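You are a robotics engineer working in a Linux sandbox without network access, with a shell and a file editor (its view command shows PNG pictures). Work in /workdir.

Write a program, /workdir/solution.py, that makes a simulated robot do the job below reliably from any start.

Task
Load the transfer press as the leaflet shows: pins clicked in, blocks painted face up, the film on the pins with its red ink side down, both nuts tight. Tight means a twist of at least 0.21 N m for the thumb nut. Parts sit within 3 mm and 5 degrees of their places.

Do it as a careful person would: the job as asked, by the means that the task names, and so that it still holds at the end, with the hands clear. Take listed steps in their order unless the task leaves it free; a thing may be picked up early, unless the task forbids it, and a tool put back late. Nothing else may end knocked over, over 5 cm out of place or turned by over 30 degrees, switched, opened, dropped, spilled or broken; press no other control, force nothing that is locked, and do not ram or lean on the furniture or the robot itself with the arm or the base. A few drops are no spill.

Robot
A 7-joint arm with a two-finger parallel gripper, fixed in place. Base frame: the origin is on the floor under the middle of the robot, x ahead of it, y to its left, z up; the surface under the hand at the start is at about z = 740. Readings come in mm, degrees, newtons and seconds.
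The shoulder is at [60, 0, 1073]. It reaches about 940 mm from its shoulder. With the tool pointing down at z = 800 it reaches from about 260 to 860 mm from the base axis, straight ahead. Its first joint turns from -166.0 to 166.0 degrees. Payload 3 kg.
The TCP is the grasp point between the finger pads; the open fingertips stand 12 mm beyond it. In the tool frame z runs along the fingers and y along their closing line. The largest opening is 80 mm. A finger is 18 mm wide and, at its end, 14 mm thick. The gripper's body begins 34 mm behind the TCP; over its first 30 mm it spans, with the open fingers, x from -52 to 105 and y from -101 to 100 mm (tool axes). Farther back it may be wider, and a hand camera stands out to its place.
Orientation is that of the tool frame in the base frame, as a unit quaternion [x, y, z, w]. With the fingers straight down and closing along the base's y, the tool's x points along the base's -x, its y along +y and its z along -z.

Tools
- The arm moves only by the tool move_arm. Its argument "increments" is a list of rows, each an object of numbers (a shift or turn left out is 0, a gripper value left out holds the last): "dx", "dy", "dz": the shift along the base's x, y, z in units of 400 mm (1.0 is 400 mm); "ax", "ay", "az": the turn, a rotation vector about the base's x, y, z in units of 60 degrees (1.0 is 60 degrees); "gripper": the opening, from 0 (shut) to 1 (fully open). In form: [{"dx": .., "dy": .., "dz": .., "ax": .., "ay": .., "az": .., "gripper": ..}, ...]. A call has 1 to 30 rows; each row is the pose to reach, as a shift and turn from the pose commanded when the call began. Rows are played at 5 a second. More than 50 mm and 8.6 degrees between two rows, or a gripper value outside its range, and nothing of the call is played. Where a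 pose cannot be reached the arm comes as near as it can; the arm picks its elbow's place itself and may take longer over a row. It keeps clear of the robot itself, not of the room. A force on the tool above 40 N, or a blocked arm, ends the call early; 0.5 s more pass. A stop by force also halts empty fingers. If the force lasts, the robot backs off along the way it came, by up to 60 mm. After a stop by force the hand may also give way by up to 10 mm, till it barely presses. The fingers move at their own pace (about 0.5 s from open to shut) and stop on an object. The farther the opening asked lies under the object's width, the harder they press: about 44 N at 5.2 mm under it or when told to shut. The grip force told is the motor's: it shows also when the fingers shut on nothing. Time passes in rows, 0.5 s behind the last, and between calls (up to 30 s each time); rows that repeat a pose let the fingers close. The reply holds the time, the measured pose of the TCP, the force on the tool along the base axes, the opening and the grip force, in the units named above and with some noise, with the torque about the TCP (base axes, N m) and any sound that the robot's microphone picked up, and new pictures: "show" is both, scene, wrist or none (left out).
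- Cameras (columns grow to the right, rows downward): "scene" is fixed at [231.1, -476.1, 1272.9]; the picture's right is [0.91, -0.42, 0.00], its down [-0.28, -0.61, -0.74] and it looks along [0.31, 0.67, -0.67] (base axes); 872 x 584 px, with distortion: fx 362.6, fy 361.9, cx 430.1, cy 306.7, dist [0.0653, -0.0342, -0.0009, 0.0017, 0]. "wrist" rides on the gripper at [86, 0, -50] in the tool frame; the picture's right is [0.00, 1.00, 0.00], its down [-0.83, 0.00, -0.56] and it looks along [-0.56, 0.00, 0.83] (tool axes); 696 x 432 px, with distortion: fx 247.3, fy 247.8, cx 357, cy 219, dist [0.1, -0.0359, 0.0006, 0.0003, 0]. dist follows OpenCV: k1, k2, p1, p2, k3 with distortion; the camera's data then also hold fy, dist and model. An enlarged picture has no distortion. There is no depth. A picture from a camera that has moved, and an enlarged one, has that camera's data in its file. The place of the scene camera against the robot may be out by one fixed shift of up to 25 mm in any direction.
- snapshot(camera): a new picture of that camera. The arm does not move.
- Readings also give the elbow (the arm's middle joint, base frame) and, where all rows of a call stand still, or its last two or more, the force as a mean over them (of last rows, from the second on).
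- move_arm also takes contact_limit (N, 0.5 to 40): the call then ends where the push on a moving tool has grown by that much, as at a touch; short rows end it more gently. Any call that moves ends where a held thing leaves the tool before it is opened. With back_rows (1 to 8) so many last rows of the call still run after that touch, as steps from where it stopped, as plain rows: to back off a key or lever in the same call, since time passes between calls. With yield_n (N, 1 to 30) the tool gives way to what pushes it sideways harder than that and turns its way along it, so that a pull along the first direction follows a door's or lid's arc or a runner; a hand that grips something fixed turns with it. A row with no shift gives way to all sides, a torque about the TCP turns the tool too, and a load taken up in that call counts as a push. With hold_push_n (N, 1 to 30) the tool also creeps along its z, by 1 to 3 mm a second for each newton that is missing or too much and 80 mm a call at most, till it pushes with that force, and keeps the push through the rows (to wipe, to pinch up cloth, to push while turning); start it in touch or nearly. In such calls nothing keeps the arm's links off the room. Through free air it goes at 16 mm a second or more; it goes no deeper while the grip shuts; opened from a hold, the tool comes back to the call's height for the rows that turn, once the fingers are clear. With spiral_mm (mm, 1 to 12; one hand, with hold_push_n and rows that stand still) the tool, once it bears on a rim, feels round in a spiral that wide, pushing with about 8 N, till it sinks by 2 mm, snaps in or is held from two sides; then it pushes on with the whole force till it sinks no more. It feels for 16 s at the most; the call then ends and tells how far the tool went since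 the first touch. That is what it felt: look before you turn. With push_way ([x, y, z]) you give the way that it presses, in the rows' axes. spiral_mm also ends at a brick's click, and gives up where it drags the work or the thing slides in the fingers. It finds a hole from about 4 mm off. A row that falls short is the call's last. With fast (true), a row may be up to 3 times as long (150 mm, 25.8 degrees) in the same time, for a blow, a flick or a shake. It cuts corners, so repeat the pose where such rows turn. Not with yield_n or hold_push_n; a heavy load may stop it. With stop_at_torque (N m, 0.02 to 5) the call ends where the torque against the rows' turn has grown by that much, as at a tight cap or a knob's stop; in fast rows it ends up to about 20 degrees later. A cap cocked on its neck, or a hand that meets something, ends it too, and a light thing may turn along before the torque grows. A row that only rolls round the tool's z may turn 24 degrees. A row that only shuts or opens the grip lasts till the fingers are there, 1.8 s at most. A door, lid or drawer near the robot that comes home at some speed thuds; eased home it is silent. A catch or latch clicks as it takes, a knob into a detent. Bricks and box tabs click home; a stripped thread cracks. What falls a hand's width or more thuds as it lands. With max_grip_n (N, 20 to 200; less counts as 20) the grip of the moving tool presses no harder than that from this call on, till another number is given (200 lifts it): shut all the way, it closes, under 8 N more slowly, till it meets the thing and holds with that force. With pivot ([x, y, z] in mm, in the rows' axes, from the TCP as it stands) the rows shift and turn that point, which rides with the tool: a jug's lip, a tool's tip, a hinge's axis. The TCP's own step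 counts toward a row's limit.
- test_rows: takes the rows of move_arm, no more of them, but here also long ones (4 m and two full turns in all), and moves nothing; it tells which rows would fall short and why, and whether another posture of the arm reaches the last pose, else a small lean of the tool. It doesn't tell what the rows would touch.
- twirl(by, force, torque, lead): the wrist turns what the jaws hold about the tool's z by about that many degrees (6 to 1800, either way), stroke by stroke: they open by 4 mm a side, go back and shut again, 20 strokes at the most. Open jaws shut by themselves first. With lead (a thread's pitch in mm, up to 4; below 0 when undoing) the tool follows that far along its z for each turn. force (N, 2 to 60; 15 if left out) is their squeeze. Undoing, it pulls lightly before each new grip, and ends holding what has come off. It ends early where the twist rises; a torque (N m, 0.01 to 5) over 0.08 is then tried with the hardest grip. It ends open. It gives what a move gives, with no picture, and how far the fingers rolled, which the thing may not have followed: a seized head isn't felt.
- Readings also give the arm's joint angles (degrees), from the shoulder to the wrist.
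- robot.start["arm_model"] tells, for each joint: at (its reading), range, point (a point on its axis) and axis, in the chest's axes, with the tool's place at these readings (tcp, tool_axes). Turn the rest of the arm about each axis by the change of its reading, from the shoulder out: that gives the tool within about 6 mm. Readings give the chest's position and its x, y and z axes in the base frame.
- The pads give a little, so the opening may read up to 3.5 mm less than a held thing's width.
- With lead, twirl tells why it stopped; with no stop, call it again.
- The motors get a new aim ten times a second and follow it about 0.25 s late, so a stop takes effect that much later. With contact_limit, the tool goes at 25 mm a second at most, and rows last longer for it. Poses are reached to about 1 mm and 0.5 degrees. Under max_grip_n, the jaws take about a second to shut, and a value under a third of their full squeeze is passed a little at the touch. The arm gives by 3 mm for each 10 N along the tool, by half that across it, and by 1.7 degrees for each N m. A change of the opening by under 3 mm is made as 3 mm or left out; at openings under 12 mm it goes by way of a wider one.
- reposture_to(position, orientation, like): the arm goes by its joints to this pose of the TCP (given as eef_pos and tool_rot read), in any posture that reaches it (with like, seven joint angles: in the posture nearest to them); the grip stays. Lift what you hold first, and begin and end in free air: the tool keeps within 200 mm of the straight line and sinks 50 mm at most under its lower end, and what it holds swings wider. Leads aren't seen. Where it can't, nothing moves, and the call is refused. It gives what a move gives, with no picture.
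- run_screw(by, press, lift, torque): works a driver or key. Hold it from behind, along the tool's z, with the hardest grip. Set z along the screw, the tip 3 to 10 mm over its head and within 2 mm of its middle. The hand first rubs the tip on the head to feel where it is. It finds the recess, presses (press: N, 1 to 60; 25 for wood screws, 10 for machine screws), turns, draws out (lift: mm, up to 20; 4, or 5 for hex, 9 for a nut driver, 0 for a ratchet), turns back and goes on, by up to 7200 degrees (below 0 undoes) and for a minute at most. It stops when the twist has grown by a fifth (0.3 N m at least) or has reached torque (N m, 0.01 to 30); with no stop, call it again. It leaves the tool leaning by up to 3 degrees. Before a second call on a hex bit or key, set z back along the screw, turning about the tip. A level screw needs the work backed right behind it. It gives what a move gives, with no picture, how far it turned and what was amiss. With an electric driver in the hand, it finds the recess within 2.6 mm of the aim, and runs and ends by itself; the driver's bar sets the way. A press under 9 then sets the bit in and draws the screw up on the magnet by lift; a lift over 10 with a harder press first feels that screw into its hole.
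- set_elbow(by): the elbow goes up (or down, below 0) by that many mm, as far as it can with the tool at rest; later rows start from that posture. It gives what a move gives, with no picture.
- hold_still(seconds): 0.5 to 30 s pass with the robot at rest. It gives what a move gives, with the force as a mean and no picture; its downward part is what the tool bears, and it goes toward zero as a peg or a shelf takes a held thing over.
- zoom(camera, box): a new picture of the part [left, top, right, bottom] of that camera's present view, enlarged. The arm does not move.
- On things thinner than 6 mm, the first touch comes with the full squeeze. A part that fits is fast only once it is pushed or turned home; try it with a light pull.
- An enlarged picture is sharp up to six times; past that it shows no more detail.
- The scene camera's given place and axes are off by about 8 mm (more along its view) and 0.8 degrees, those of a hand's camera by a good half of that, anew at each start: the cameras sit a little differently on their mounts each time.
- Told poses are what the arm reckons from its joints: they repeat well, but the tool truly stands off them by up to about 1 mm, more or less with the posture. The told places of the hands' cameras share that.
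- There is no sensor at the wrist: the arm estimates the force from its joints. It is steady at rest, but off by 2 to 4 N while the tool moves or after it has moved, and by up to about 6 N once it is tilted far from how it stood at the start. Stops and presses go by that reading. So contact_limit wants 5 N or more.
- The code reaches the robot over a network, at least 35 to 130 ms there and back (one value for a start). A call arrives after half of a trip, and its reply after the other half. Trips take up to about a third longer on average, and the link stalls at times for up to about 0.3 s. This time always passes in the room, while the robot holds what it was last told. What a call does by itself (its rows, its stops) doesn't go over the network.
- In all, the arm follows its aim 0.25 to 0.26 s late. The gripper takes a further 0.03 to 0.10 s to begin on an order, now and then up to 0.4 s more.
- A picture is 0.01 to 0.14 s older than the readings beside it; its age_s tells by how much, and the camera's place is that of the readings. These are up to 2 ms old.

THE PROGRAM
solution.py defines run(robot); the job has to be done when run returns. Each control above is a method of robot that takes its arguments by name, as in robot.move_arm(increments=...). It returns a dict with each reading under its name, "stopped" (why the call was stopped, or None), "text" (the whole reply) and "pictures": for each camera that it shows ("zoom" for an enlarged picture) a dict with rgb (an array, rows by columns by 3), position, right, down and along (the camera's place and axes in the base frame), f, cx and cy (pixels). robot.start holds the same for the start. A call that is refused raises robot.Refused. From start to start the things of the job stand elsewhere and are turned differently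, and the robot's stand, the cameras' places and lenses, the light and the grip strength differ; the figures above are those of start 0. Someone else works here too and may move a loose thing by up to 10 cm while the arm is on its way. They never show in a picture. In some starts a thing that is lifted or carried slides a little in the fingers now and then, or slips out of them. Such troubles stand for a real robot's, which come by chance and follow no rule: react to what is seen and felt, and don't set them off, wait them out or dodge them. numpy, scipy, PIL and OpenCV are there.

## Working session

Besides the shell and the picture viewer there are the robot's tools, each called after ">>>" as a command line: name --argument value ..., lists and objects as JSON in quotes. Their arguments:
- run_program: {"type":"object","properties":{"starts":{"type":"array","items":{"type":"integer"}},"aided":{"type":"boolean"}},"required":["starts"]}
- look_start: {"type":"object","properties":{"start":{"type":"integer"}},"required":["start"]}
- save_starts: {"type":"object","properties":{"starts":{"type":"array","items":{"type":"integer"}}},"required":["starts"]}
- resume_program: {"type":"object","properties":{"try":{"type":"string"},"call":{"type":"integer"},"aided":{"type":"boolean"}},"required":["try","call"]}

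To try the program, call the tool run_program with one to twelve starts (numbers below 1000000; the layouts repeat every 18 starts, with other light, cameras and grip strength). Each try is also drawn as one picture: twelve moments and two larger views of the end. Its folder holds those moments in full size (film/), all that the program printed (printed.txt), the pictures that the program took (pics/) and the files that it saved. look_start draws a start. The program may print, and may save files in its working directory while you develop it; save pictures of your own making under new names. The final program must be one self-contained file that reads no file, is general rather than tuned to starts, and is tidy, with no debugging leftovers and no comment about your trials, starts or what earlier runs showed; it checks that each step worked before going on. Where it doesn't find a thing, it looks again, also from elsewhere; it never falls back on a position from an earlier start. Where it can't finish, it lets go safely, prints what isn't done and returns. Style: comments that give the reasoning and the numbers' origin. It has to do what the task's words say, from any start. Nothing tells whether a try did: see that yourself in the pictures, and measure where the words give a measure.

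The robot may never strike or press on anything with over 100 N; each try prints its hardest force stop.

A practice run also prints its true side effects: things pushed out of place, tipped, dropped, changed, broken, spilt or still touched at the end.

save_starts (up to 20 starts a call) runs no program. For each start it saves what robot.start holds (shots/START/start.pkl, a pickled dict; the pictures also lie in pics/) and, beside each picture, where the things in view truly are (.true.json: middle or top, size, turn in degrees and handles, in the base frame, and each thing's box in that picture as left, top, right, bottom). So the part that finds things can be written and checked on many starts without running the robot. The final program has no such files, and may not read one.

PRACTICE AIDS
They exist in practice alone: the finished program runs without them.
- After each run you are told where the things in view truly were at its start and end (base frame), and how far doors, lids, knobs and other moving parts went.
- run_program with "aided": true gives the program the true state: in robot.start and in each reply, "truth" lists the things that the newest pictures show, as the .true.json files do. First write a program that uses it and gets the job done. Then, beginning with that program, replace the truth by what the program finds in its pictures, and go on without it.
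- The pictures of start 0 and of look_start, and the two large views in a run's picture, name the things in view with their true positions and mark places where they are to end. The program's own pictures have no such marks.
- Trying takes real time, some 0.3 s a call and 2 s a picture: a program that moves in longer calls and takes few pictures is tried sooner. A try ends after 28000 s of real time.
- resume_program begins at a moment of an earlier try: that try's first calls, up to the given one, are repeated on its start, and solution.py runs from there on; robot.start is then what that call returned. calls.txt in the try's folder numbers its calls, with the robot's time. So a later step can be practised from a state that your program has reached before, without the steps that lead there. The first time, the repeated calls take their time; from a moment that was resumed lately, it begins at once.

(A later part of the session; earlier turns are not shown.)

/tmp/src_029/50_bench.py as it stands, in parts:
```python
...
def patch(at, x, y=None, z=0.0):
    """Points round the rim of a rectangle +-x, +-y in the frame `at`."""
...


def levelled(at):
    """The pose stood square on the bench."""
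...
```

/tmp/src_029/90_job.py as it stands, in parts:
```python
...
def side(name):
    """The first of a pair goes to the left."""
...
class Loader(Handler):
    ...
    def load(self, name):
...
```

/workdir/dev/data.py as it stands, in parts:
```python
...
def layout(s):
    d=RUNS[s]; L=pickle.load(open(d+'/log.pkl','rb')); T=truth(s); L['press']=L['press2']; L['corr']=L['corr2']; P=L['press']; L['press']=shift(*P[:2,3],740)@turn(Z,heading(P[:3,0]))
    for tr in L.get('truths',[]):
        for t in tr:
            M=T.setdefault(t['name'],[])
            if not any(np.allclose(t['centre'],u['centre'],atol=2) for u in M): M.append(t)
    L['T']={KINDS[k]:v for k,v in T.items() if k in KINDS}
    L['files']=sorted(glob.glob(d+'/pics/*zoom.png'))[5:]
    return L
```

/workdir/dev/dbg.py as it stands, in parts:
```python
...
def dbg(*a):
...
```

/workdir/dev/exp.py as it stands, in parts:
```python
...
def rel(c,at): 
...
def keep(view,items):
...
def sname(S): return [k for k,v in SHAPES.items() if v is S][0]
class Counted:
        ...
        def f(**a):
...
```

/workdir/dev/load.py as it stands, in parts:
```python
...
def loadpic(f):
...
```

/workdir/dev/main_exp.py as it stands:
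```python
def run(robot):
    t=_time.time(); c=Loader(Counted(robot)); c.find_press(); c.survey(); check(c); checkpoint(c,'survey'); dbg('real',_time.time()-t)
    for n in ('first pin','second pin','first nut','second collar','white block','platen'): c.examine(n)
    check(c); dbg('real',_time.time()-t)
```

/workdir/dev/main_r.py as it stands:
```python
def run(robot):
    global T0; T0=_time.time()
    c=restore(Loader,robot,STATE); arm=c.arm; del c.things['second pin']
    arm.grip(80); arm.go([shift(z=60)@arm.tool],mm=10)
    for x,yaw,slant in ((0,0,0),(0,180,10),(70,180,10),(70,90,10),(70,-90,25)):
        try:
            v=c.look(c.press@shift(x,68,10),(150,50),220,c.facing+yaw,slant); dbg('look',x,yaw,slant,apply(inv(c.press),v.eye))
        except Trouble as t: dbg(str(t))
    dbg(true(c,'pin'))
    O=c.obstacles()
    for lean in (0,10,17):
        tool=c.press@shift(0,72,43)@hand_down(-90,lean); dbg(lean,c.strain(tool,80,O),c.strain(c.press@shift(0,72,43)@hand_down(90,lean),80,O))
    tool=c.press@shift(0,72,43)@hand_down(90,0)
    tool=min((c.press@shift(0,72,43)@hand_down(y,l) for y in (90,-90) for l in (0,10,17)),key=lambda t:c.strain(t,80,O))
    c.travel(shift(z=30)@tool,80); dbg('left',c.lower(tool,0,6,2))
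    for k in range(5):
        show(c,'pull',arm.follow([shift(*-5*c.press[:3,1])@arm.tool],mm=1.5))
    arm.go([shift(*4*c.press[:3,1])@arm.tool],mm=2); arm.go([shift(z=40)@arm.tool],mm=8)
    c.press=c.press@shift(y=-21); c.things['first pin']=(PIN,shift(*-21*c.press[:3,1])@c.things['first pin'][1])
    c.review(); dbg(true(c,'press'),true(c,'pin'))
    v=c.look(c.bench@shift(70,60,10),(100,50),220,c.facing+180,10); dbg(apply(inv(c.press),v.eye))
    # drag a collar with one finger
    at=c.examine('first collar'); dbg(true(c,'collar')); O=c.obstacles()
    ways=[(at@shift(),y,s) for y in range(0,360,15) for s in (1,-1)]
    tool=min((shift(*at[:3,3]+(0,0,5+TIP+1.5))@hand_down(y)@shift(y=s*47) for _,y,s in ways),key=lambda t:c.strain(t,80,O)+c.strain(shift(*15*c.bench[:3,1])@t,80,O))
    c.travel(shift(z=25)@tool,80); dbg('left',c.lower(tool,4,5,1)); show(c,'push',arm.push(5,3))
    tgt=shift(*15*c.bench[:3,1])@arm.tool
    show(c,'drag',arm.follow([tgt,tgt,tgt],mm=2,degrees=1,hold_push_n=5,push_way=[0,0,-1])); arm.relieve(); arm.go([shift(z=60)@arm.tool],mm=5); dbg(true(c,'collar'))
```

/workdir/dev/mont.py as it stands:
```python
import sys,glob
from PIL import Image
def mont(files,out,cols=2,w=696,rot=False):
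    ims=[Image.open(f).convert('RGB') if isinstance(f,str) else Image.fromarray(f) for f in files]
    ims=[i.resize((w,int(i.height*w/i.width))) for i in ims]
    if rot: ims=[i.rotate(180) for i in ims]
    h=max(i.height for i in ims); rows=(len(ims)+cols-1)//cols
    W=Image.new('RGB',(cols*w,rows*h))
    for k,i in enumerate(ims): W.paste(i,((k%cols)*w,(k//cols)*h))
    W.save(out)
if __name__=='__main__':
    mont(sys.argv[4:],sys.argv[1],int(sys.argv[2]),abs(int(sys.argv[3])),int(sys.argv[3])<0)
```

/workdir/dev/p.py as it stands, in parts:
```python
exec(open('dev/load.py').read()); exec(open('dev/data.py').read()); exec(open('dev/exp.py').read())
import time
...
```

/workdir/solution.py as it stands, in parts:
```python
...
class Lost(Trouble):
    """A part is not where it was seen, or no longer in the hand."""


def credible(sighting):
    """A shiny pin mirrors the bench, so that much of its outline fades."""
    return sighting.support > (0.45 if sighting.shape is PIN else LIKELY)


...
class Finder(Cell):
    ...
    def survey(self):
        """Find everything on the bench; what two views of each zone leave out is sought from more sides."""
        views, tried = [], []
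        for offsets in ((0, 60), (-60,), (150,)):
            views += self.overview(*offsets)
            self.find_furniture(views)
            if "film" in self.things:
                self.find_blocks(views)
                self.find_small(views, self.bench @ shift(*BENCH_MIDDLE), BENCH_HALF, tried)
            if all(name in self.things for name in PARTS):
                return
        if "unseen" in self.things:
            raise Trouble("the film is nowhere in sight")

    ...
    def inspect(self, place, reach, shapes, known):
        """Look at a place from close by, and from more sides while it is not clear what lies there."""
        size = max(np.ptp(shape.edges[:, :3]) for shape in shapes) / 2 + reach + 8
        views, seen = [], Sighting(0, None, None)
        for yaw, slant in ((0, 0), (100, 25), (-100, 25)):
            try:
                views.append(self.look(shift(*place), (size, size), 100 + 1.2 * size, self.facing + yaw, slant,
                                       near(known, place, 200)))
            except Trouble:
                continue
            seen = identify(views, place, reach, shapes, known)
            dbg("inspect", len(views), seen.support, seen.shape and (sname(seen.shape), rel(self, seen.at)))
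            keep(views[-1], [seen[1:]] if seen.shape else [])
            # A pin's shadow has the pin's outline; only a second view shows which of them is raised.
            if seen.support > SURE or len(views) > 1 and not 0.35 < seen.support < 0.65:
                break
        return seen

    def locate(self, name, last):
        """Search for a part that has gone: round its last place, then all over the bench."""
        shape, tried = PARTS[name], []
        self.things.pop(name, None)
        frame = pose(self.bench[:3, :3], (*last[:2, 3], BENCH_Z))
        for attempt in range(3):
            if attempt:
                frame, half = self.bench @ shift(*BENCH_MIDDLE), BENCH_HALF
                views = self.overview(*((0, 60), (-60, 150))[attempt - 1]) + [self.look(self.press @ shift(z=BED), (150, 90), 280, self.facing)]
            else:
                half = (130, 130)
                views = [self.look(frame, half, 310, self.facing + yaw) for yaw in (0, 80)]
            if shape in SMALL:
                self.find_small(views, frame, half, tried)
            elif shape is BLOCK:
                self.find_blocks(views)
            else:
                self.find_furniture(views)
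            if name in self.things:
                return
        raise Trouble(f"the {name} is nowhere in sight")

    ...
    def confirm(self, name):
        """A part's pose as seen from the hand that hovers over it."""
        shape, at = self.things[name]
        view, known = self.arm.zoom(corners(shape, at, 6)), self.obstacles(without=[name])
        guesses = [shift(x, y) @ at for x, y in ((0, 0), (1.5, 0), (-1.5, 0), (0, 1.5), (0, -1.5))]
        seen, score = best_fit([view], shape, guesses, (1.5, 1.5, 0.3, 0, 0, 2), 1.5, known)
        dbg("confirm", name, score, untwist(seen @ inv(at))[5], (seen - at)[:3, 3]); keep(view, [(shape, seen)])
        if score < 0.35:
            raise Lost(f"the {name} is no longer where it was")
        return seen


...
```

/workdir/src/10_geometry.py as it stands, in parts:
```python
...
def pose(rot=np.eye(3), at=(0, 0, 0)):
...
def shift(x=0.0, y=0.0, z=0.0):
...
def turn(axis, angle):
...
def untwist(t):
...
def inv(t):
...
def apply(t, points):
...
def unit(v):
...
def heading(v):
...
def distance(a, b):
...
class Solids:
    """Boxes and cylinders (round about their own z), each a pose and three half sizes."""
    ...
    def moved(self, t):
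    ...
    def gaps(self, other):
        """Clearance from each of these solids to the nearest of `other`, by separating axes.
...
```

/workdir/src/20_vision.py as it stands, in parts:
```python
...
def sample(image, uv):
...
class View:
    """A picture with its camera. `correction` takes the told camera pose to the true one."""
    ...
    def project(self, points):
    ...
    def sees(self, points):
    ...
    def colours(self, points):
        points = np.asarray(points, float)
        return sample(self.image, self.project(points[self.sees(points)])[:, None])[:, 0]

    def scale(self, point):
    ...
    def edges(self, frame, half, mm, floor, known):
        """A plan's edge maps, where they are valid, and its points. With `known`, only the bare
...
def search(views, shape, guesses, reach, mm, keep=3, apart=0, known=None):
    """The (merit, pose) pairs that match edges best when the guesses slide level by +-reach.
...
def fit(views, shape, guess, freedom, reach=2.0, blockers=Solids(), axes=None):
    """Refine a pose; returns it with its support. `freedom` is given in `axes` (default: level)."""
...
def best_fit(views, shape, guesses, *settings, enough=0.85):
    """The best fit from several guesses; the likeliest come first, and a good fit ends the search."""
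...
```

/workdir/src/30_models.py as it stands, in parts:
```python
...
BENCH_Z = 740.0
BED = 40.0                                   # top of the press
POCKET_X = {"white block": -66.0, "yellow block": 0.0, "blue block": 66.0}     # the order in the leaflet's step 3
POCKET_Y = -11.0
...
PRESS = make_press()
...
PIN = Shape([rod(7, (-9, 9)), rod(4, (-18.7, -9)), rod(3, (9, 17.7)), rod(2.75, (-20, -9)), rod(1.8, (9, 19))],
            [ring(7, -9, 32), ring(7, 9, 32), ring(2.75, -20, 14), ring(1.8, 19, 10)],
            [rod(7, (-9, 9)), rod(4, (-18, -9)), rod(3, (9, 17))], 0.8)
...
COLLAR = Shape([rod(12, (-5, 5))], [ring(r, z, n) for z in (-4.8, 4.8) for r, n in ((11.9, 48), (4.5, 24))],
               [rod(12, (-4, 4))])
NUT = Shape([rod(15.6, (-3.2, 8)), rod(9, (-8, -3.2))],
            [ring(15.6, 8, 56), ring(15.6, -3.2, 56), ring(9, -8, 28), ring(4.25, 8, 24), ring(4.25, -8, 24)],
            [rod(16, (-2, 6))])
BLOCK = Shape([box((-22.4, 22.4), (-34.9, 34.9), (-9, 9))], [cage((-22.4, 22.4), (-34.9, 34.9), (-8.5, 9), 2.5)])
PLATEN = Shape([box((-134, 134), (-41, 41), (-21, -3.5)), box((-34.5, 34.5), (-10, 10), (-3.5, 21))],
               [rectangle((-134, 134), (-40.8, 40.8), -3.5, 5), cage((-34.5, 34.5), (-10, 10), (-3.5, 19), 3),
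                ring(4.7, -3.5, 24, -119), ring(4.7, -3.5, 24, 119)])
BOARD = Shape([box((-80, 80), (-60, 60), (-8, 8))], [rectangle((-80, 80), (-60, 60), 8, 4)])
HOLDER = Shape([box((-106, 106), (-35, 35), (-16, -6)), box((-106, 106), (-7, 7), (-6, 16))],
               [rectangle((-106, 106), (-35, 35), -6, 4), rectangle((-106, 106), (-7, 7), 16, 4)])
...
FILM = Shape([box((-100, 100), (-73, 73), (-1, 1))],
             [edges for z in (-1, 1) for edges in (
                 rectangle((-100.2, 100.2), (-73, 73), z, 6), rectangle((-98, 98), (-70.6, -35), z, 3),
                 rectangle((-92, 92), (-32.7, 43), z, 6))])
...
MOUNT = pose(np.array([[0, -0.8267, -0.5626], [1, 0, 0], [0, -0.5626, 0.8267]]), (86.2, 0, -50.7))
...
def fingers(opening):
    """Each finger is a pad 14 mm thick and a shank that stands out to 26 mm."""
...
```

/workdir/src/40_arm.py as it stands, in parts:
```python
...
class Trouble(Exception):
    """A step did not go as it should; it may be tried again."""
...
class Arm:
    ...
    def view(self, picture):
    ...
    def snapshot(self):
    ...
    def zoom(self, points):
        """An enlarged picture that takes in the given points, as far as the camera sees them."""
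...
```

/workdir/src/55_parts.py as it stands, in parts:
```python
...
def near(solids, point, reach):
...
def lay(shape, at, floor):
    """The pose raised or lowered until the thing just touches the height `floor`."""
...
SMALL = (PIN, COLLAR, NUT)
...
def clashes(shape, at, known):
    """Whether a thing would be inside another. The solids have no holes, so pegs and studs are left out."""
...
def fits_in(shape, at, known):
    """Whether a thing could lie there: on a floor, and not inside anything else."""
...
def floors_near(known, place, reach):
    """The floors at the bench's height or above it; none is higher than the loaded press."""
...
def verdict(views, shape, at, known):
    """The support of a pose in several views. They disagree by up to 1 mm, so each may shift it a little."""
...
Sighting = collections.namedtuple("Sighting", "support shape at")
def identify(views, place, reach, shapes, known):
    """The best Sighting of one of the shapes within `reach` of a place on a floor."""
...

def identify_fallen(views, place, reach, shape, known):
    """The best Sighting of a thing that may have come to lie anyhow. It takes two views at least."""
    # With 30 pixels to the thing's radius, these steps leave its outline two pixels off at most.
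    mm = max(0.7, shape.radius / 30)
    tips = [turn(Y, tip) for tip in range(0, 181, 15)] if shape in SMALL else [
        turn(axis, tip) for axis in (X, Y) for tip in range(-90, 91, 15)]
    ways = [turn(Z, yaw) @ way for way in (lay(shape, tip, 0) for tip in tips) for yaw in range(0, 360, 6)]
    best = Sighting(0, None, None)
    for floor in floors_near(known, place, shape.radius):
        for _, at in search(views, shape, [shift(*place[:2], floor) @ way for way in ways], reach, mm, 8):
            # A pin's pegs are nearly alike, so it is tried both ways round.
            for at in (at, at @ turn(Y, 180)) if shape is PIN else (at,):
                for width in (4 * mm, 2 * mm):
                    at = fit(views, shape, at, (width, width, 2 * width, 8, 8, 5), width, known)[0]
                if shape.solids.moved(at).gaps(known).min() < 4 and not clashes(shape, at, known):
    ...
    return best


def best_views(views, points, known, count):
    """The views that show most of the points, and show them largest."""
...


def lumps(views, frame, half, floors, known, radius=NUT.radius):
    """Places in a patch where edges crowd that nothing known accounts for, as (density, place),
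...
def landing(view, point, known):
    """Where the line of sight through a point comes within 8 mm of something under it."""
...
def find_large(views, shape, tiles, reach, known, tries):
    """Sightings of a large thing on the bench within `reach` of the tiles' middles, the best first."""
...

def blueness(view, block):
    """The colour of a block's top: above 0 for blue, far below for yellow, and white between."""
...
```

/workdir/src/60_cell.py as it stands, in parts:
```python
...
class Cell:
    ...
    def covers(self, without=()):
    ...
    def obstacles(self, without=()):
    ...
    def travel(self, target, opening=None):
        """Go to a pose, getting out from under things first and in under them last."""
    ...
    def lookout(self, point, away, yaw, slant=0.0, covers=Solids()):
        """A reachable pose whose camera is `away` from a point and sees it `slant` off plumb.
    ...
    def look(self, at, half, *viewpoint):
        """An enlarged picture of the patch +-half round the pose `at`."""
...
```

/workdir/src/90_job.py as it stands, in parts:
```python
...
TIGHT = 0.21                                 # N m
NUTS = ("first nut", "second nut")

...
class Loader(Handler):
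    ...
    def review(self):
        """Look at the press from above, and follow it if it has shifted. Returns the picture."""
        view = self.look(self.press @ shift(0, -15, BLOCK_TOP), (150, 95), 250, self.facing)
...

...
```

```bash
cd /workdir; grep -h 'press seen' runs/029_*/dbg.txt | awk '{print $3}' | sort -n | head -12 | tr '\n' ' '; echo; cat > /tmp/tint.py <<'E'
exec(open('dev/load.py').read()); exec(open('dev/exp.py').read())
def tint(view,pts):
    c=view.colours(pts)
    if len(c)<5: return None
    c=np.median(c,0)+5; return np.log(c[1:]/c[0]), c[0]
for d in sorted(glob.glob('runs/029_*'))[::2]:
    S=pickle.load(open(d+'/state_survey.pkl','rb')); F=sorted(glob.glob(d+'/pics/*zoom.png'))[6:16]
    V=[View(loadpic(f),S['corr']) for f in F]
    for v in V: v.blockers=fingers(80).moved(v.told@inv(MOUNT))
    o=[]; W=[]
    for n in ('white','yellow','blue'):
        at=S['things'][n+' block'][1]; T=[t for v in V for t in [tint(v,patch(at,14,24,9))] if t]
        o.append(n[0]+' %.2f %.2f ±%.2f'%(*np.median([t[0] for t in T],0),np.abs([t[0] for t in T]-np.median([t[0] for t in T],0)).max()))
        for v in V:
            e=apply(inv(at),v.eye)
            for k,h,w in ((0,22.4,24),(1,34.9,14)):
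                if abs(unit(e)[k])>.3:
                    p=np.zeros((9,3)); p[:,k]=h*np.sign(e[k]); p[:,1-k]=np.linspace(-w,w,9); p[:,2]=-1
                    t=tint(v,apply(at,p))
                    if t: W.append(t[0])
    print(d[-2:],' | '.join(o),'| side',np.median(W,0),np.std(W,0))
E
python3 /tmp/tint.py
```

```text
0.0 0.0 0.0 0.0 0.0 0.0 0.24 0.34 0.39 0.43 0.46 0.46 Traceback (most recent call last):
  File "/tmp/tint.py", line 12, in <module>
    at=S['things'][n+' block'][1]; T=[t for v in V for t in [tint(v,patch(at,14,24,9))] if t]
                                                             ~~~~^^^^^^^^^^^^^^^^^^^^^
  File "/tmp/tint.py", line 3, in tint
    c=view.colours(pts)
  File "/workdir/src/20_vision.py", line 63, in colours
    return sample(self.image, self.project(points[self.sees(points)])[:, None])[:, 0]
           ~~~~~~^^^^^^^^^^^^^^^^^^^^^^^^^^^^^^^^^^^^^^^^^^^^^^^^^^^^^^^^^^^^^^
  File "/workdir/src/20_vision.py", line 10, in sample
    out = cv2.remap(image, flat, None, cv2.INTER_LINEAR, borderMode=cv2.BORDER_REPLICATE)
cv2.error: OpenCV(4.12.0) /io/opencv/modules/imgproc/src/imgwarp.cpp:1703: error: (-215:Assertion failed) !_map1.empty() in function 'remap'
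```

```bash
cd /workdir; python3 - <<'E'
p='src/20_vision.py'; s=open(p).read()
s=s.replace('''        points = np.asarray(points, float)
        return sample(self.image, self.project(points[self.sees(points)])[:, None])[:, 0]
''','''        return sample(self.image, self.project(points)[:, None])[self.sees(points), 0]
''')
open(p,'w').write(s)
E
python3 /tmp/tint.py; grep -h -B2 'press seen 0.0' runs/029_*/dbg.txt | grep held | cut -c1-60
```

```text
54 w -0.07 -0.18 ±0.00 | y -0.32 -1.37 ±0.06 | b 0.14 0.18 ±0.08 | side [-0.27 -0.74] [0.03 0.1 ]
58 w -0.00 -0.00 ±0.14 | y -0.14 -0.79 ±0.57 | b 0.17 0.28 ±0.02 | side [-0.27 -0.74] [0.01 0.02]
62 w -0.00 -0.02 ±0.02 | y -0.24 -0.95 ±0.25 | b 0.20 0.31 ±0.04 | side [-0.25 -0.73] [0.01 0.05]
65 w -0.05 -0.14 ±0.10 | y -0.26 -0.98 ±0.02 | b 0.17 0.26 ±0.02 | side [-0.25 -0.67] [0.02 0.07]
68 w -0.00 -0.02 ±0.02 | y -0.29 -1.34 ±0.58 | b 0.21 0.28 ±0.01 | side [-0.27 -0.78] [0.   0.05]
70 w -0.05 -0.17 ±0.14 | y -0.28 -1.10 ±0.41 | b 0.14 0.17 ±0.01 | side [-0.3  -0.83] [0.03 0.08]
held platen 0.75 1 [-0.03  0.09  0.44] [-1.22 -0.05 -0.82]
held platen 0.74 1 [-0.09  0.15 -0.15] [-0.59  0.02  0.9 ]
held platen 0.76 1 [-0.01  0.03  0.05] [-0.37  0.04 -0.62]
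held platen 0.81 1 [-0.17  0.39 -0.03] [ 0.14  0.14 -0.69]
held platen 0.7 28 [0.19 0.41 0.02] [-4.1   0.18  0.75]
held platen 0.75 1 [-0.21  0.19  0.16] [-0.59  0.23 -0.59]
```

```bash
cd /workdir; d=runs/029_start58; grep -n -A1 -E 'inspect.*BLOCK' runs/029_start62/dbg.txt runs/029_start70/dbg.txt runs/029_start68/dbg.txt| grep pic | head -12; grep -n 'pic' runs/029_start71/dbg.txt | tail -3; python3 dev/mont.py /tmp/m.png 3 500 runs/029_start62/h1[5-9].jpg runs/029_start62/h2[0-3].jpg
```

```text
runs/029_start62/dbg.txt-124-   pic 29
runs/029_start62/dbg.txt-142-   pic 33
runs/029_start62/dbg.txt-144-   pic 34
runs/029_start62/dbg.txt-162-   pic 38
runs/029_start62/dbg.txt-164-   pic 39
runs/029_start70/dbg.txt-120-   pic 26
runs/029_start70/dbg.txt-138-   pic 30
runs/029_start70/dbg.txt-156-   pic 34
runs/029_start68/dbg.txt-103-   pic 21
runs/029_start68/dbg.txt-109-   pic 23
runs/029_start68/dbg.txt-111-   pic 24
runs/029_start68/dbg.txt-114-   pic 25
205:   pic 52
211:   pic 53
213:   pic 54
```

View /tmp/m.png

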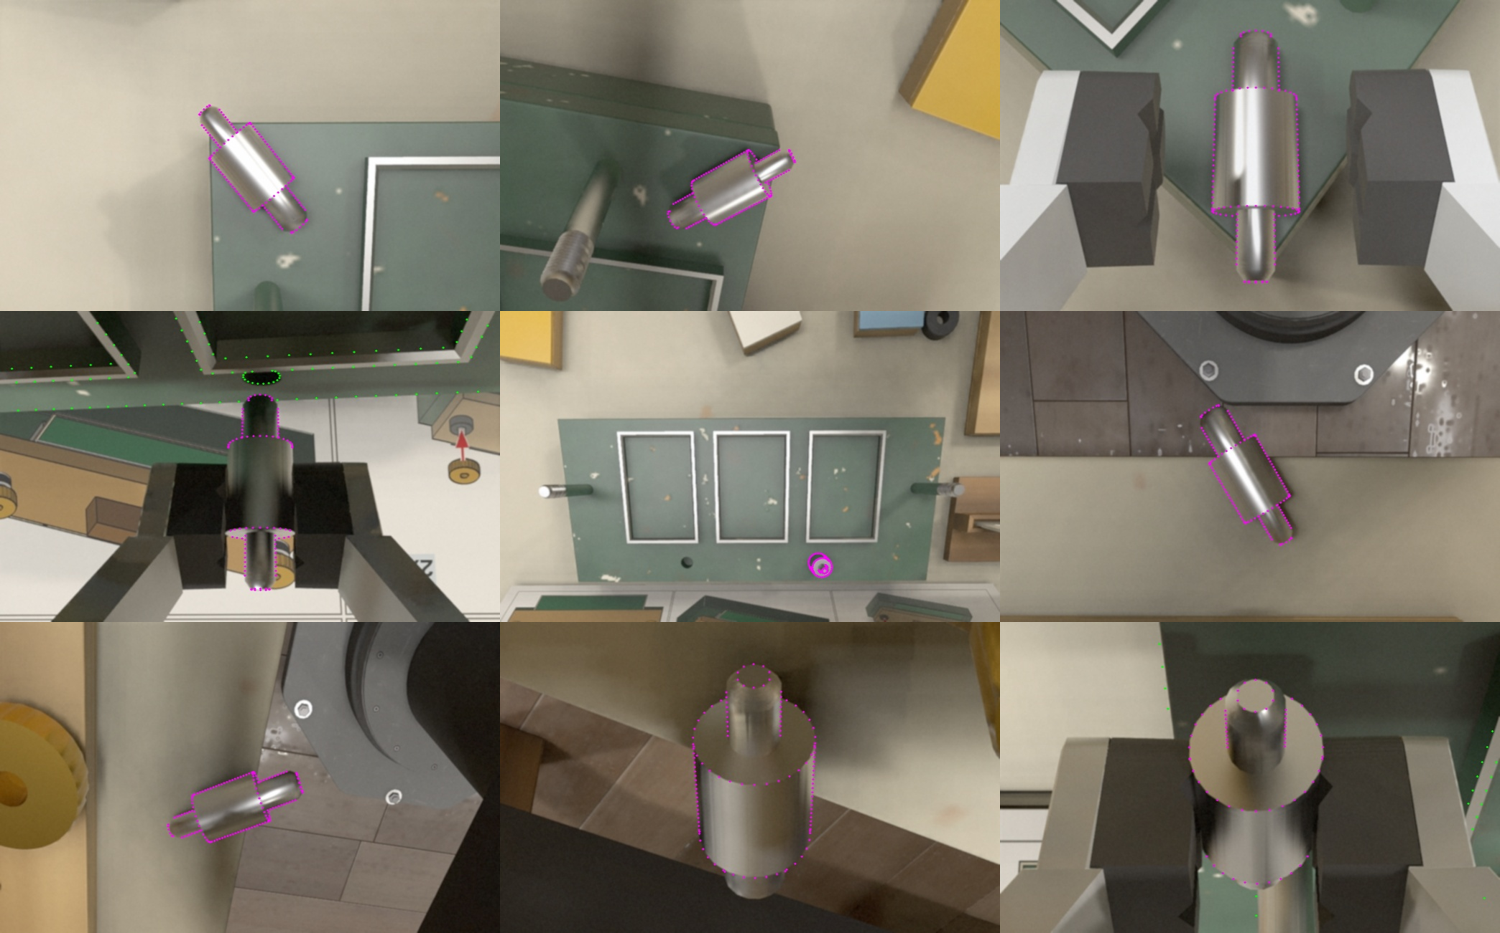

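```bash
cd /workdir; cp -r src /tmp/src_mid; python3 - <<'E'
p='src/55_parts.py'; s=open(p).read()
a=s.index('def identify_fallen'); b=s.index('def best_views')
s=s[:a]+'''def identify_fallen(views, guess, reach, shape, known):
    """The best Sighting of a thing that may have come to lie anyhow, at or near a guessed pose.
    It takes two views at least."""
    # With 30 pixels to the thing's radius, these steps leave its outline two pixels off at most.
    mm, place = max(0.7, shape.radius / 30), guess[:3, 3]
    tips = [turn(Y, tip) for tip in range(0, 181, 15)] if shape in SMALL else [
        turn(axis, tip) for axis in (X, Y) for tip in range(-90, 91, 15)]
    ways = [turn(Z, yaw) @ way for way in (lay(shape, tip, 0) for tip in tips) for yaw in range(0, 360, 6)]
    rough = (at for floor in floors_near(known, place, shape.radius)
             for _, at in search(views, shape, [shift(*place[:2], floor) @ way for way in ways], reach, mm, 8))
    best = Sighting(0, None, None)
    for start in itertools.chain([guess], rough):
        # A pin's pegs are nearly alike, so it is tried both ways round.
        for at in (start, start @ turn(Y, 180)) if shape is PIN else (start,):
            for width in (4 * mm, 2 * mm):
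                at = fit(views, shape, at, (width, width, 2 * width, 8, 8, 5), width, known)[0]
            if shape.solids.moved(at).gaps(known).min() < 4 and not clashes(shape, at, known):
                best = max(best, Sighting(verdict(views, shape, at, known), shape, at), key=lambda s: s.support)
        if best.support > 0.8:
            break
    return best


'''+s[b:]
a=s.index('def blueness')
s=s[:a]+'''def tint(views, points):
    """The colour of a face as the logarithms of green and blue over red, which no shade changes."""
    colours = np.vstack([view.colours(points) for view in views])
    colour = np.median(colours, 0) + 5 if len(colours) else np.ones(3)
    return np.log(colour[1:] / colour[0])
'''
open(p,'w').write(s)
E
cat > src/65_finder.py <<'E'


# ---------------------------------------------------------------------------------------------
# Looking the bench over, and finding again what has been moved or has slipped from the hand.
# ---------------------------------------------------------------------------------------------

PARTS = {"first pin": PIN, "second pin": PIN, "white block": BLOCK, "yellow block": BLOCK, "blue block": BLOCK,
         "film": FILM, "platen": PLATEN, "first collar": COLLAR, "second collar": COLLAR,
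         "first nut": NUT, "second nut": NUT}
THINGS = {**PARTS, "board": BOARD, "holder": HOLDER}
# Patches that cover the bench round the press: middle, half sizes, and a heading of the camera
# that keeps the hand off the wall and the leaflet.
ZONES = [(-265, -115, 145, 110, 0), (-305, 135, 100, 130, 90), (-10, -135, 150, 90, 0),
         (230, -120, 150, 105, 0), (305, 90, 110, 170, 60)]
BENCH_MIDDLE, BENCH_HALF = (0, 20), (400, 235)
SURE, LIKELY = 0.78, 0.55                    # support of a thing seen beyond doubt, and of one seen well enough
STRIKING = 0.012                             # the least density of edges that a part in plain sight has


class Lost(Trouble):
    """A part is not where it was seen, or no longer in the hand."""


def credible(sighting):
    """A shiny pin mirrors the bench, so that much of its outline fades."""
    return sighting.support > (0.45 if sighting.shape is PIN else LIKELY)


def corners(shape, at, margin):
    points = apply(at, shape.edges[:, :3])
    return np.vstack([points + margin * way for way in (X, -X, Y, -Y, Z, -Z)])


def floors_in(known, frame, half):
    grid = itertools.product(range(-half[0], half[0], 20), range(-half[1], half[1], 20), [0])
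    return sorted({floor for point in apply(frame, list(grid)) for floor in floors_near(known, point, 0)})


class Finder(Cell):
    def __init__(self, robot):
        super().__init__(robot)
        self.placed = set()
        self.paints = {}                     # the tint of each block
        self.stations = {}                   # views that can be taken again, to see what is new
        self.hints = {}                      # likely poses of each lost thing; the first is where it was lost

    def overview(self, *offsets):
        views = []
        for (x, y, *half, yaw), offset in itertools.product(ZONES, offsets):
            with contextlib.suppress(Trouble):
                views.append(self.look(self.bench @ shift(x, y, 8), half, 310, self.facing + yaw + offset))
                self.stations[x, y, offset] = views[-1]
        return views

    def survey(self):
        """Find everything on the bench; what two views of each zone leave out is sought from more sides."""
        views, tried = [], []
        for offsets in ((0, 60), (-60,), (150,)):
            views += self.overview(*offsets)
            self.find_furniture(views)
            if "unseen" not in self.things:
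                self.find_blocks(views)
                self.find_small(views, tried)
            if all(name in self.things for name in PARTS):
                return
        if "unseen" in self.things:
            raise Trouble("the film is nowhere in sight")

    def note_press(self):
        """Keep views of the press and of the gap behind it, where things may come to fall."""
        self.stations["press"] = self.review()
        with contextlib.suppress(Trouble):
            self.stations["gap"] = self.look(self.press @ shift(0, 85, 10), (170, 30), 250, self.facing + 180, 0,
                                             self.obstacles())

    def review(self):
        """Look at the press from above, and follow it if it has shifted. Returns the picture."""
        view = self.look(self.press @ shift(0, -15, BED + 18), (150, 95), 250, self.facing)
        settings = (2, 2, 0.3, 0, 0, 0.7), 2.5, self.covers()
        seen, score = fit([view], PRESS, self.press, *settings)
        if score < 0.72:
            guesses = [self.press @ shift(x, y) @ turn(Z, a) for x in (-4, 0, 4) for y in (-4, 0, 4) for a in (-1.5, 0, 1.5)]
            seen, score = best_fit([view], PRESS, guesses, *settings)
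        if score < 0.5:
            wide = self.arm.snapshot()
            guesses = [at for _, at in search([wide], PRESS, [self.press @ turn(Z, a) for a in range(-30, 31, 2)], 110, 1.5)]
            seen, score = best_fit([wide, view], PRESS, guesses, *settings[:2])
        dbg("review", score, untwist(inv(self.press) @ seen)[[0, 1, 2, 5]])
        # One picture is good to about half a mm.
        if score > 0.5 and np.linalg.norm(patch(seen, 135, 59) - patch(self.press, 135, 59), axis=1).max() > 0.7:
            self.follow_press(levelled(seen))
        return view

    def follow_press(self, press):
        moved, self.press = press @ inv(self.press), press
        self.things.update({name: (shape, moved @ at) for name, (shape, at) in self.things.items() if name in self.placed})

    def sight_large(self, views, shape, count=1):
        known = self.obstacles(without=["unseen"])
        tiles = [apply(self.bench, (x, y, 0)) for x in (-300, -100, 100, 300) for y in (-120, 20, 160)]
        found = []
        for sighting in find_large(views, shape, tiles, 100, known, count + 2):
            if sighting.support > LIKELY and fits_in(shape, sighting.at, known):
                found.append(sighting.at)
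                known += shape.solids.moved(sighting.at)
        return found

    def find_furniture(self, views):
        for name in ("platen", "board", "holder"):
            for at in [] if name in self.things else self.sight_large(views, THINGS[name])[:1]:
                self.things[name] = (THINGS[name], at)
        if "holder" in self.things and "film" not in self.things:
            self.find_film()

    def find_film(self):
        """Whether the film stands in the holder's slot, holes down. From above, the holder's ends are unclear."""
        holder = self.things["holder"][1]
        if holder[:3, 1] @ self.bench[:3, 1] < 0:
            holder = holder @ turn(Z, 180)
        upright = shift(z=67) @ turn(X, -90)
        known = self.obstacles(without=["unseen", "holder", "film"])
        for slant, yaw in ((45, 0), (35, 30), (35, -30)):
            self.travel(self.lookout(apply(holder, (0, 0, 60)), 270, heading(holder[:3, 1]) + yaw, slant))
            view = self.arm.zoom(np.vstack([patch(holder @ upright, 135, 85), patch(holder, 135, 40)]))
            guesses = [holder @ shift(x) @ upright for x in range(-32, 33, 8)]
            film, score = best_fit([view], FILM, guesses, (5, 5, 0.5, 3, 3, 2), 5, known + HOLDER.solids.moved(holder))
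            dbg("film", score, rel(self, film)); keep(view, [(FILM, film)])
            if score > LIKELY:
                guesses = [holder @ shift((inv(holder) @ film)[0, 3] + x) for x in (-6, 0, 6)]
                holder, score = best_fit([view], HOLDER, guesses, (3, 2, 0, 0, 0, 1), 3, known + FILM.solids.moved(film))
                dbg("holder", score, rel(self, holder))
                self.things.update(film=(FILM, self.face_up("film", [view], film)), holder=(HOLDER, holder))
                self.things.pop("unseen", None)
                return True
        return False

    def face_up(self, name, views, at):
        """The film's and a block's edges are the same both ways up; the colour in sight tells which it is."""
        view = max(views, key=lambda view: abs(unit(apply(inv(at), view.eye))[2]))
        way = np.sign(apply(inv(at), view.eye)[2])
        if name == "film":
            # The tab is green on top and red on the ink side.
            top = tint([view], patch(at @ shift(y=-53), 90, 15))[0] > 0
        else:
            face = tint([view], patch(at, 14, 24, 9 * way))
            dbg("face", face, self.paints[name])
            top = True
        return at if top == (way > 0) else at @ turn(Y, 180)

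    def find_blocks(self, views):
        """At first the three blocks are told apart by their order in blueness, later by the tints noted."""
        missing = [name for name, shape in PARTS.items() if shape is BLOCK and name not in self.things]
        found = self.sight_large(views, BLOCK, len(missing))[:3] if missing else []
        tints = [tint(best_views(views, top, Solids(), 2) or views, top) for top in (patch(at, 14, 24, 9) for at in found)]
        dbg("tints", tints)
        if not self.paints and len(found) == 3:
            self.paints = dict(zip(("yellow block", "white block", "blue block"), sorted(tints, key=lambda t: t[1])))
        for at, paint in zip(found, tints) if self.paints else ():
            name = min(self.paints, key=lambda name: np.linalg.norm(self.paints[name] - paint))
            if name not in self.placed:
                self.things[name] = (BLOCK, at)

    def find_small(self, views, tried):
        """Find the pins, collars and nuts that are missing. `tried` gathers the places that have had a closer look."""
        def missing():
            return {PARTS[name] for name in PARTS if name not in self.things} & set(SMALL)

        def fresh(place):
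            return all(np.linalg.norm(place - other) > 12 for other in tried)

        frame = self.bench @ shift(*BENCH_MIDDLE)
        # First what is plain to see; with that masked out, what needs a closer look; then on top of other things.
        for closer, highest in ((False, 16), (True, 16), (True, 85)):
            known, shapes, hints = self.obstacles(), missing() - (set() if closer else {PIN}), []
            floors = [floor for floor in floors_in(known, frame, BENCH_HALF) if floor <= BENCH_Z + highest]
            floors = floors if highest > 16 else {floors[0], floors[-1]}
            for density, place in lumps(views, frame, BENCH_HALF, floors, known)[:8] if shapes else ():
                seeing = best_views(views, patch(shift(*place), 15), known, 1)
                if density > STRIKING and fresh(place) and seeing:
                    hints.append((identify(seeing, place, 15, shapes, known), place))
            for seen, place in sorted(hints, key=lambda hint: -hint[0].support):
                dbg("lump", apply(inv(self.bench), place), seen.support, seen.shape and sname(seen.shape))
                if seen.support < SURE:
                    if not (closer and missing() and fresh(place)):
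                        continue
                    tried.append(place)
                    seen = self.inspect(seen.at[:3, 3] if seen.support > 0.45 else place, 15, missing(), self.obstacles())[0]
                if seen.shape in missing() and credible(seen) and not clashes(*seen[1:], self.obstacles()):
                    self.things[next(name for name in PARTS if PARTS[name] is seen.shape and name not in self.things)] = seen[1:]
                    tried.append(seen.at[:3, 3])

    def inspect(self, place, reach, shapes, known):
        """Look at a place from close by, and from more sides while it is not clear what lies there
        in one of its usual ways. Returns the Sighting and the views."""
        size = max(np.ptp(shape.edges[:, :3]) for shape in shapes) / 2 + reach + 8
        views, seen = [], Sighting(0, None, None)
        for yaw, slant in ((0, 0), (100, 25), (-100, 25)):
            try:
                views.append(self.look(shift(*place), (size, size), 100 + 1.2 * size, self.facing + yaw, slant,
                                       near(known, place, 200)))
            except Trouble:
                continue
            seen = identify(views, place, reach, shapes, known)
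            dbg("inspect", len(views), seen.support, seen.shape and (sname(seen.shape), rel(self, seen.at)))
            keep(views[-1], [seen[1:]] if seen.shape else [])
            # A pin's shadow has the pin's outline; only a second view shows which of them is raised.
            if seen.support > SURE or len(views) > 1 and not 0.35 < seen.support < 0.65:
                break
        return seen, views

    def make_out(self, name, guess, reach):
        """Whether a thing is at or near a guessed pose, however it lies. If so, its pose is noted."""
        shape, known = THINGS[name], self.obstacles(without=[name, "film" if name == "holder" else name])
        seen, views = self.inspect(guess[:3, 3], reach, {shape}, known)
        if name in PARTS and seen.support < 0.7 and len(views) > 1:
            fallen = identify_fallen(views, guess, reach, shape, known)
            dbg("fallen", fallen.support, fallen.shape and rel(self, fallen.at)); keep(views[-1], [fallen[1:]] if fallen.shape else [])
            # With all its freedom, such a fit always gains a little.
            seen = fallen if fallen.support > max(seen.support + 0.1, LIKELY) else seen
        if credible(seen):
            self.things[name] = (shape, self.face_up(name, views, seen.at) if shape in (FILM, BLOCK) else seen.at)
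        return credible(seen)

    def novelties(self, key, shape):
        """Take a station's view again. Returns the places of what is new in it, as (density, place)."""
        before, known = self.stations[key], self.obstacles()
        frame, half = before.subject
        self.travel(before.tool)
        view = self.arm.zoom(patch(frame, *half))
        view.before = before
        if key in ("press", "gap"):
            found = [(density, landing(view, place, known))
                     for density, place in lumps([view], frame, half, [frame[2, 3] - 8], None, shape.radius)]
        else:
            floors = [floor for floor in floors_in(known, frame, half) if floor < BENCH_Z + BED]
            found = lumps([view], frame, half, floors, known, shape.radius)
        dbg("novel", str(key), *[(round(float(d), 3), apply(inv(self.bench), p).round().tolist()) for d, p in found[:3]])
        return found[:3]

    def leads(self, name):
        """Guesses at a lost thing's pose, the likeliest first: its hints, then what is new on the bench."""
        lost_at, *hints = self.hints.get(name, [self.bench])
        yield from hints
        faint = []
        for key in sorted(self.stations, key=lambda key: distance(self.stations[key].subject[0], lost_at)):
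            with contextlib.suppress(Trouble):
                found = self.novelties(key, THINGS[name])
                yield from (shift(*place) for density, place in found if density > STRIKING)
                faint += found
        yield from (shift(*place) for _, place in sorted(faint, key=lambda f: -f[0])[:8])

    def locate(self, name):
        """Search for a thing that is missing; in the end, look the whole bench over afresh."""
        reach, tried = max(15, THINGS[name].radius / 2), []
        if name == "film" and name not in self.hints:
            self.examine("holder")
            if self.find_film():
                return
        for guess in self.leads(name):
            if all(distance(guess, other) > 0.8 * reach for other in tried):
                tried.append(guess)
                if self.make_out(name, guess, reach):
                    return
        self.survey()
        if name not in self.things:
            raise Trouble(f"the {name} is nowhere in sight")

    def examine(self, name):
        """A thing's pose from a fresh, close look."""
        if name in self.things:
            at = self.things[name][1]
            if name == "film" and name not in self.hints:
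                if not self.find_film():
                    del self.things[name]
            elif not self.make_out(name, at, 12):
                del self.things[name]
                self.hints[name] = [at]
        if name not in self.things:
            self.locate(name)
        return self.things[name][1]

    def confirm(self, name):
        """A part's pose as seen from the hand that hovers over it."""
        shape, at = self.things[name]
        view, known = self.arm.zoom(corners(shape, at, 6)), self.obstacles(without=[name])
        guesses = [shift(x, y) @ at for x, y in ((0, 0), (1.5, 0), (-1.5, 0), (0, 1.5), (0, -1.5))]
        seen, score = best_fit([view], shape, guesses, (1.5, 1.5, 0.3, 0, 0, 2), 1.5, known)
        dbg("confirm", name, score, untwist(seen @ inv(at))[5], (seen - at)[:3, 3]); keep(view, [(shape, seen)])
        if score < 0.35:
            raise Lost(f"the {name} is no longer where it was")
        return at if shape is FILM else seen
E
grep -h 'confirm film' runs/029_*/dbg.txt; grep -h -A12 'film plan' runs/029_start70/dbg.txt | cut -c1-200 | head -20; grep -h 'verify film' runs/029*/dbg.txt
```

```text
confirm film 0.83 -0.69 [ 1.1  -0.47 -0.  ]
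confirm film 0.91 -0.03 [-0.61 -0.6   0.01]
confirm film 0.8 0.01 [-0.32 -0.37  0.  ]
confirm film 0.89 -0.4 [ 0.   -0.14  0.01]
confirm film 0.96 0.14 [ 0.09 -1.41  0.01]
confirm film 0.87 0.18 [-0.88  0.56 -0.01]
confirm film 0.74 0.01 [ 0.04 -0.52  0.  ]
confirm film 0.85 0.07 [ 0.52 -1.01 -0.  ]
confirm film 0.98 0.19 [-0.13 -0.13  0.01]
film plan [  0.   -13.06  84.54  -0.     0.     0.31   0.95] [-40.   -72.98 104.01 -28.77   0.5    0.82  -0.27]
  lower t668 tcp [-39.74 -72.83 105.2 ] F [-0.2 -2.5 -0.8] w 1.6 g 22.8 stop  | []
left 0.96
review 0.91 [-0.63 -0.21  0.1   0.01]
verify film 0.98 [-2.72  0.31  0.46] -1.06
   pic 40
TROUBLE film the film does not sit in its place
film 0.27 [-227.09   10.77   82.95    2.62   -0.05    1.      0.03]
   pic 41
film 0.12 [-242.18    8.58   82.98    2.07   -0.04    1.     -0.02]
   pic 42
film 0.15 [-259.78    9.62   82.98    2.2    -0.04    1.     -0.  ]
   pic 43
verify film 0.98 [1.45 0.02 0.31] 0.89
verify film 0.98 [ 1.95 -0.19  0.05] 1.08
verify film 0.98 [1.58 0.54 0.18] 0.87
verify film 0.98 [ 2.1  -0.12 -0.15] 1.04
verify film 0.98 [-1.62  0.02  0.06] -0.92
verify film 0.98 [ 1.94 -0.1   0.2 ] 0.82
verify film 0.98 [ 2.07 -0.12  0.1 ] 0.95
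verify film 0.98 [ 1.84 -0.11  0.19] 0.9
verify film 0.98 [-2.72  0.31  0.46] -1.06
```

```bash
cd /workdir; grep -l -i 'FILM' /tmp/*.py | xargs ls -lt | head -3; cat $(grep -l -i 'FILM' /tmp/*.py | xargs ls -t | head -1) | head -40; grep -l -i 'drag\|fingertip' /tmp/*.py
```

```text
-rw-r--r-- 1 agent agent 1337 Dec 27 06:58 /tmp/t.py
-rw-r--r-- 1 agent agent 1564 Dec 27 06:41 /tmp/opt.py
-rw-r--r-- 1 agent agent 1265 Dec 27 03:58 /tmp/f.py
exec(open('dev/load.py').read()); exec(open('dev/exp.py').read()); exec(open('dev/data.py').read())
import time
d=pickle.load(open('runs/029_start70/state_load_blueblock.pkl','rb')); P=d['press']
v=View(loadpic('runs/032_start70/pics/397_zoom.png'))
t=time.time(); seen,score=sight_press(v,P,45); print(score,untwist(inv(P)@seen),time.time()-t)
corr=inv(v.told)@P@inv(seen)@v.told
P2=P@shift(7,9,0)@turn(Z,3); film=P2@shift(0,44,66+8)@turn(X,-18)@shift(y=-60)
slant=30; side=-1
for side in (1,-1):
  hand=shift(80*np.sin(np.radians(-30)),-63)@turn(Z,-30)@pose(np.c_[side*X,-side*Z,Y])
tool=film@hand
ims=[]
v=View(loadpic('runs/032_start70/pics/424_zoom.png'),corr,(PALM+fingers(2)).moved(tool))
for sl in ((0,0,0),(6,-4,9),(-5,5,-11)):
    wrong=tool@twist((sl[0],0,sl[1],0,sl[2],0))@inv(hand)
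    t=time.time()
    G=[tool@turn(Y,a)@inv(tool)@wrong for a in range(-16,17,2)]
    fits=[fit([v],FILM,g,(3,0.7,3,0.7,3,0.7),3,Solids(),tool) for _,g in search([v],FILM,G,14,1.0,3)]
    at,s=max(fits,key=lambda f:f[1]); print(s,untwist(inv(film)@at),time.time()-t)
Image.fromarray(draw(v,[(FILM,at)])).save('/tmp/m.png')
for s in range(18):
    st=start_of(s); P,_=pickle.load(open(f'dev/things{s}.pkl','rb')); v=View(st['pictures']['scene']); print(s,apply(inv(P),v.eye).round(),'%.2f'%sight_press(v,P,45)[1],end=' | ' if s%3<2 else '\n')
```

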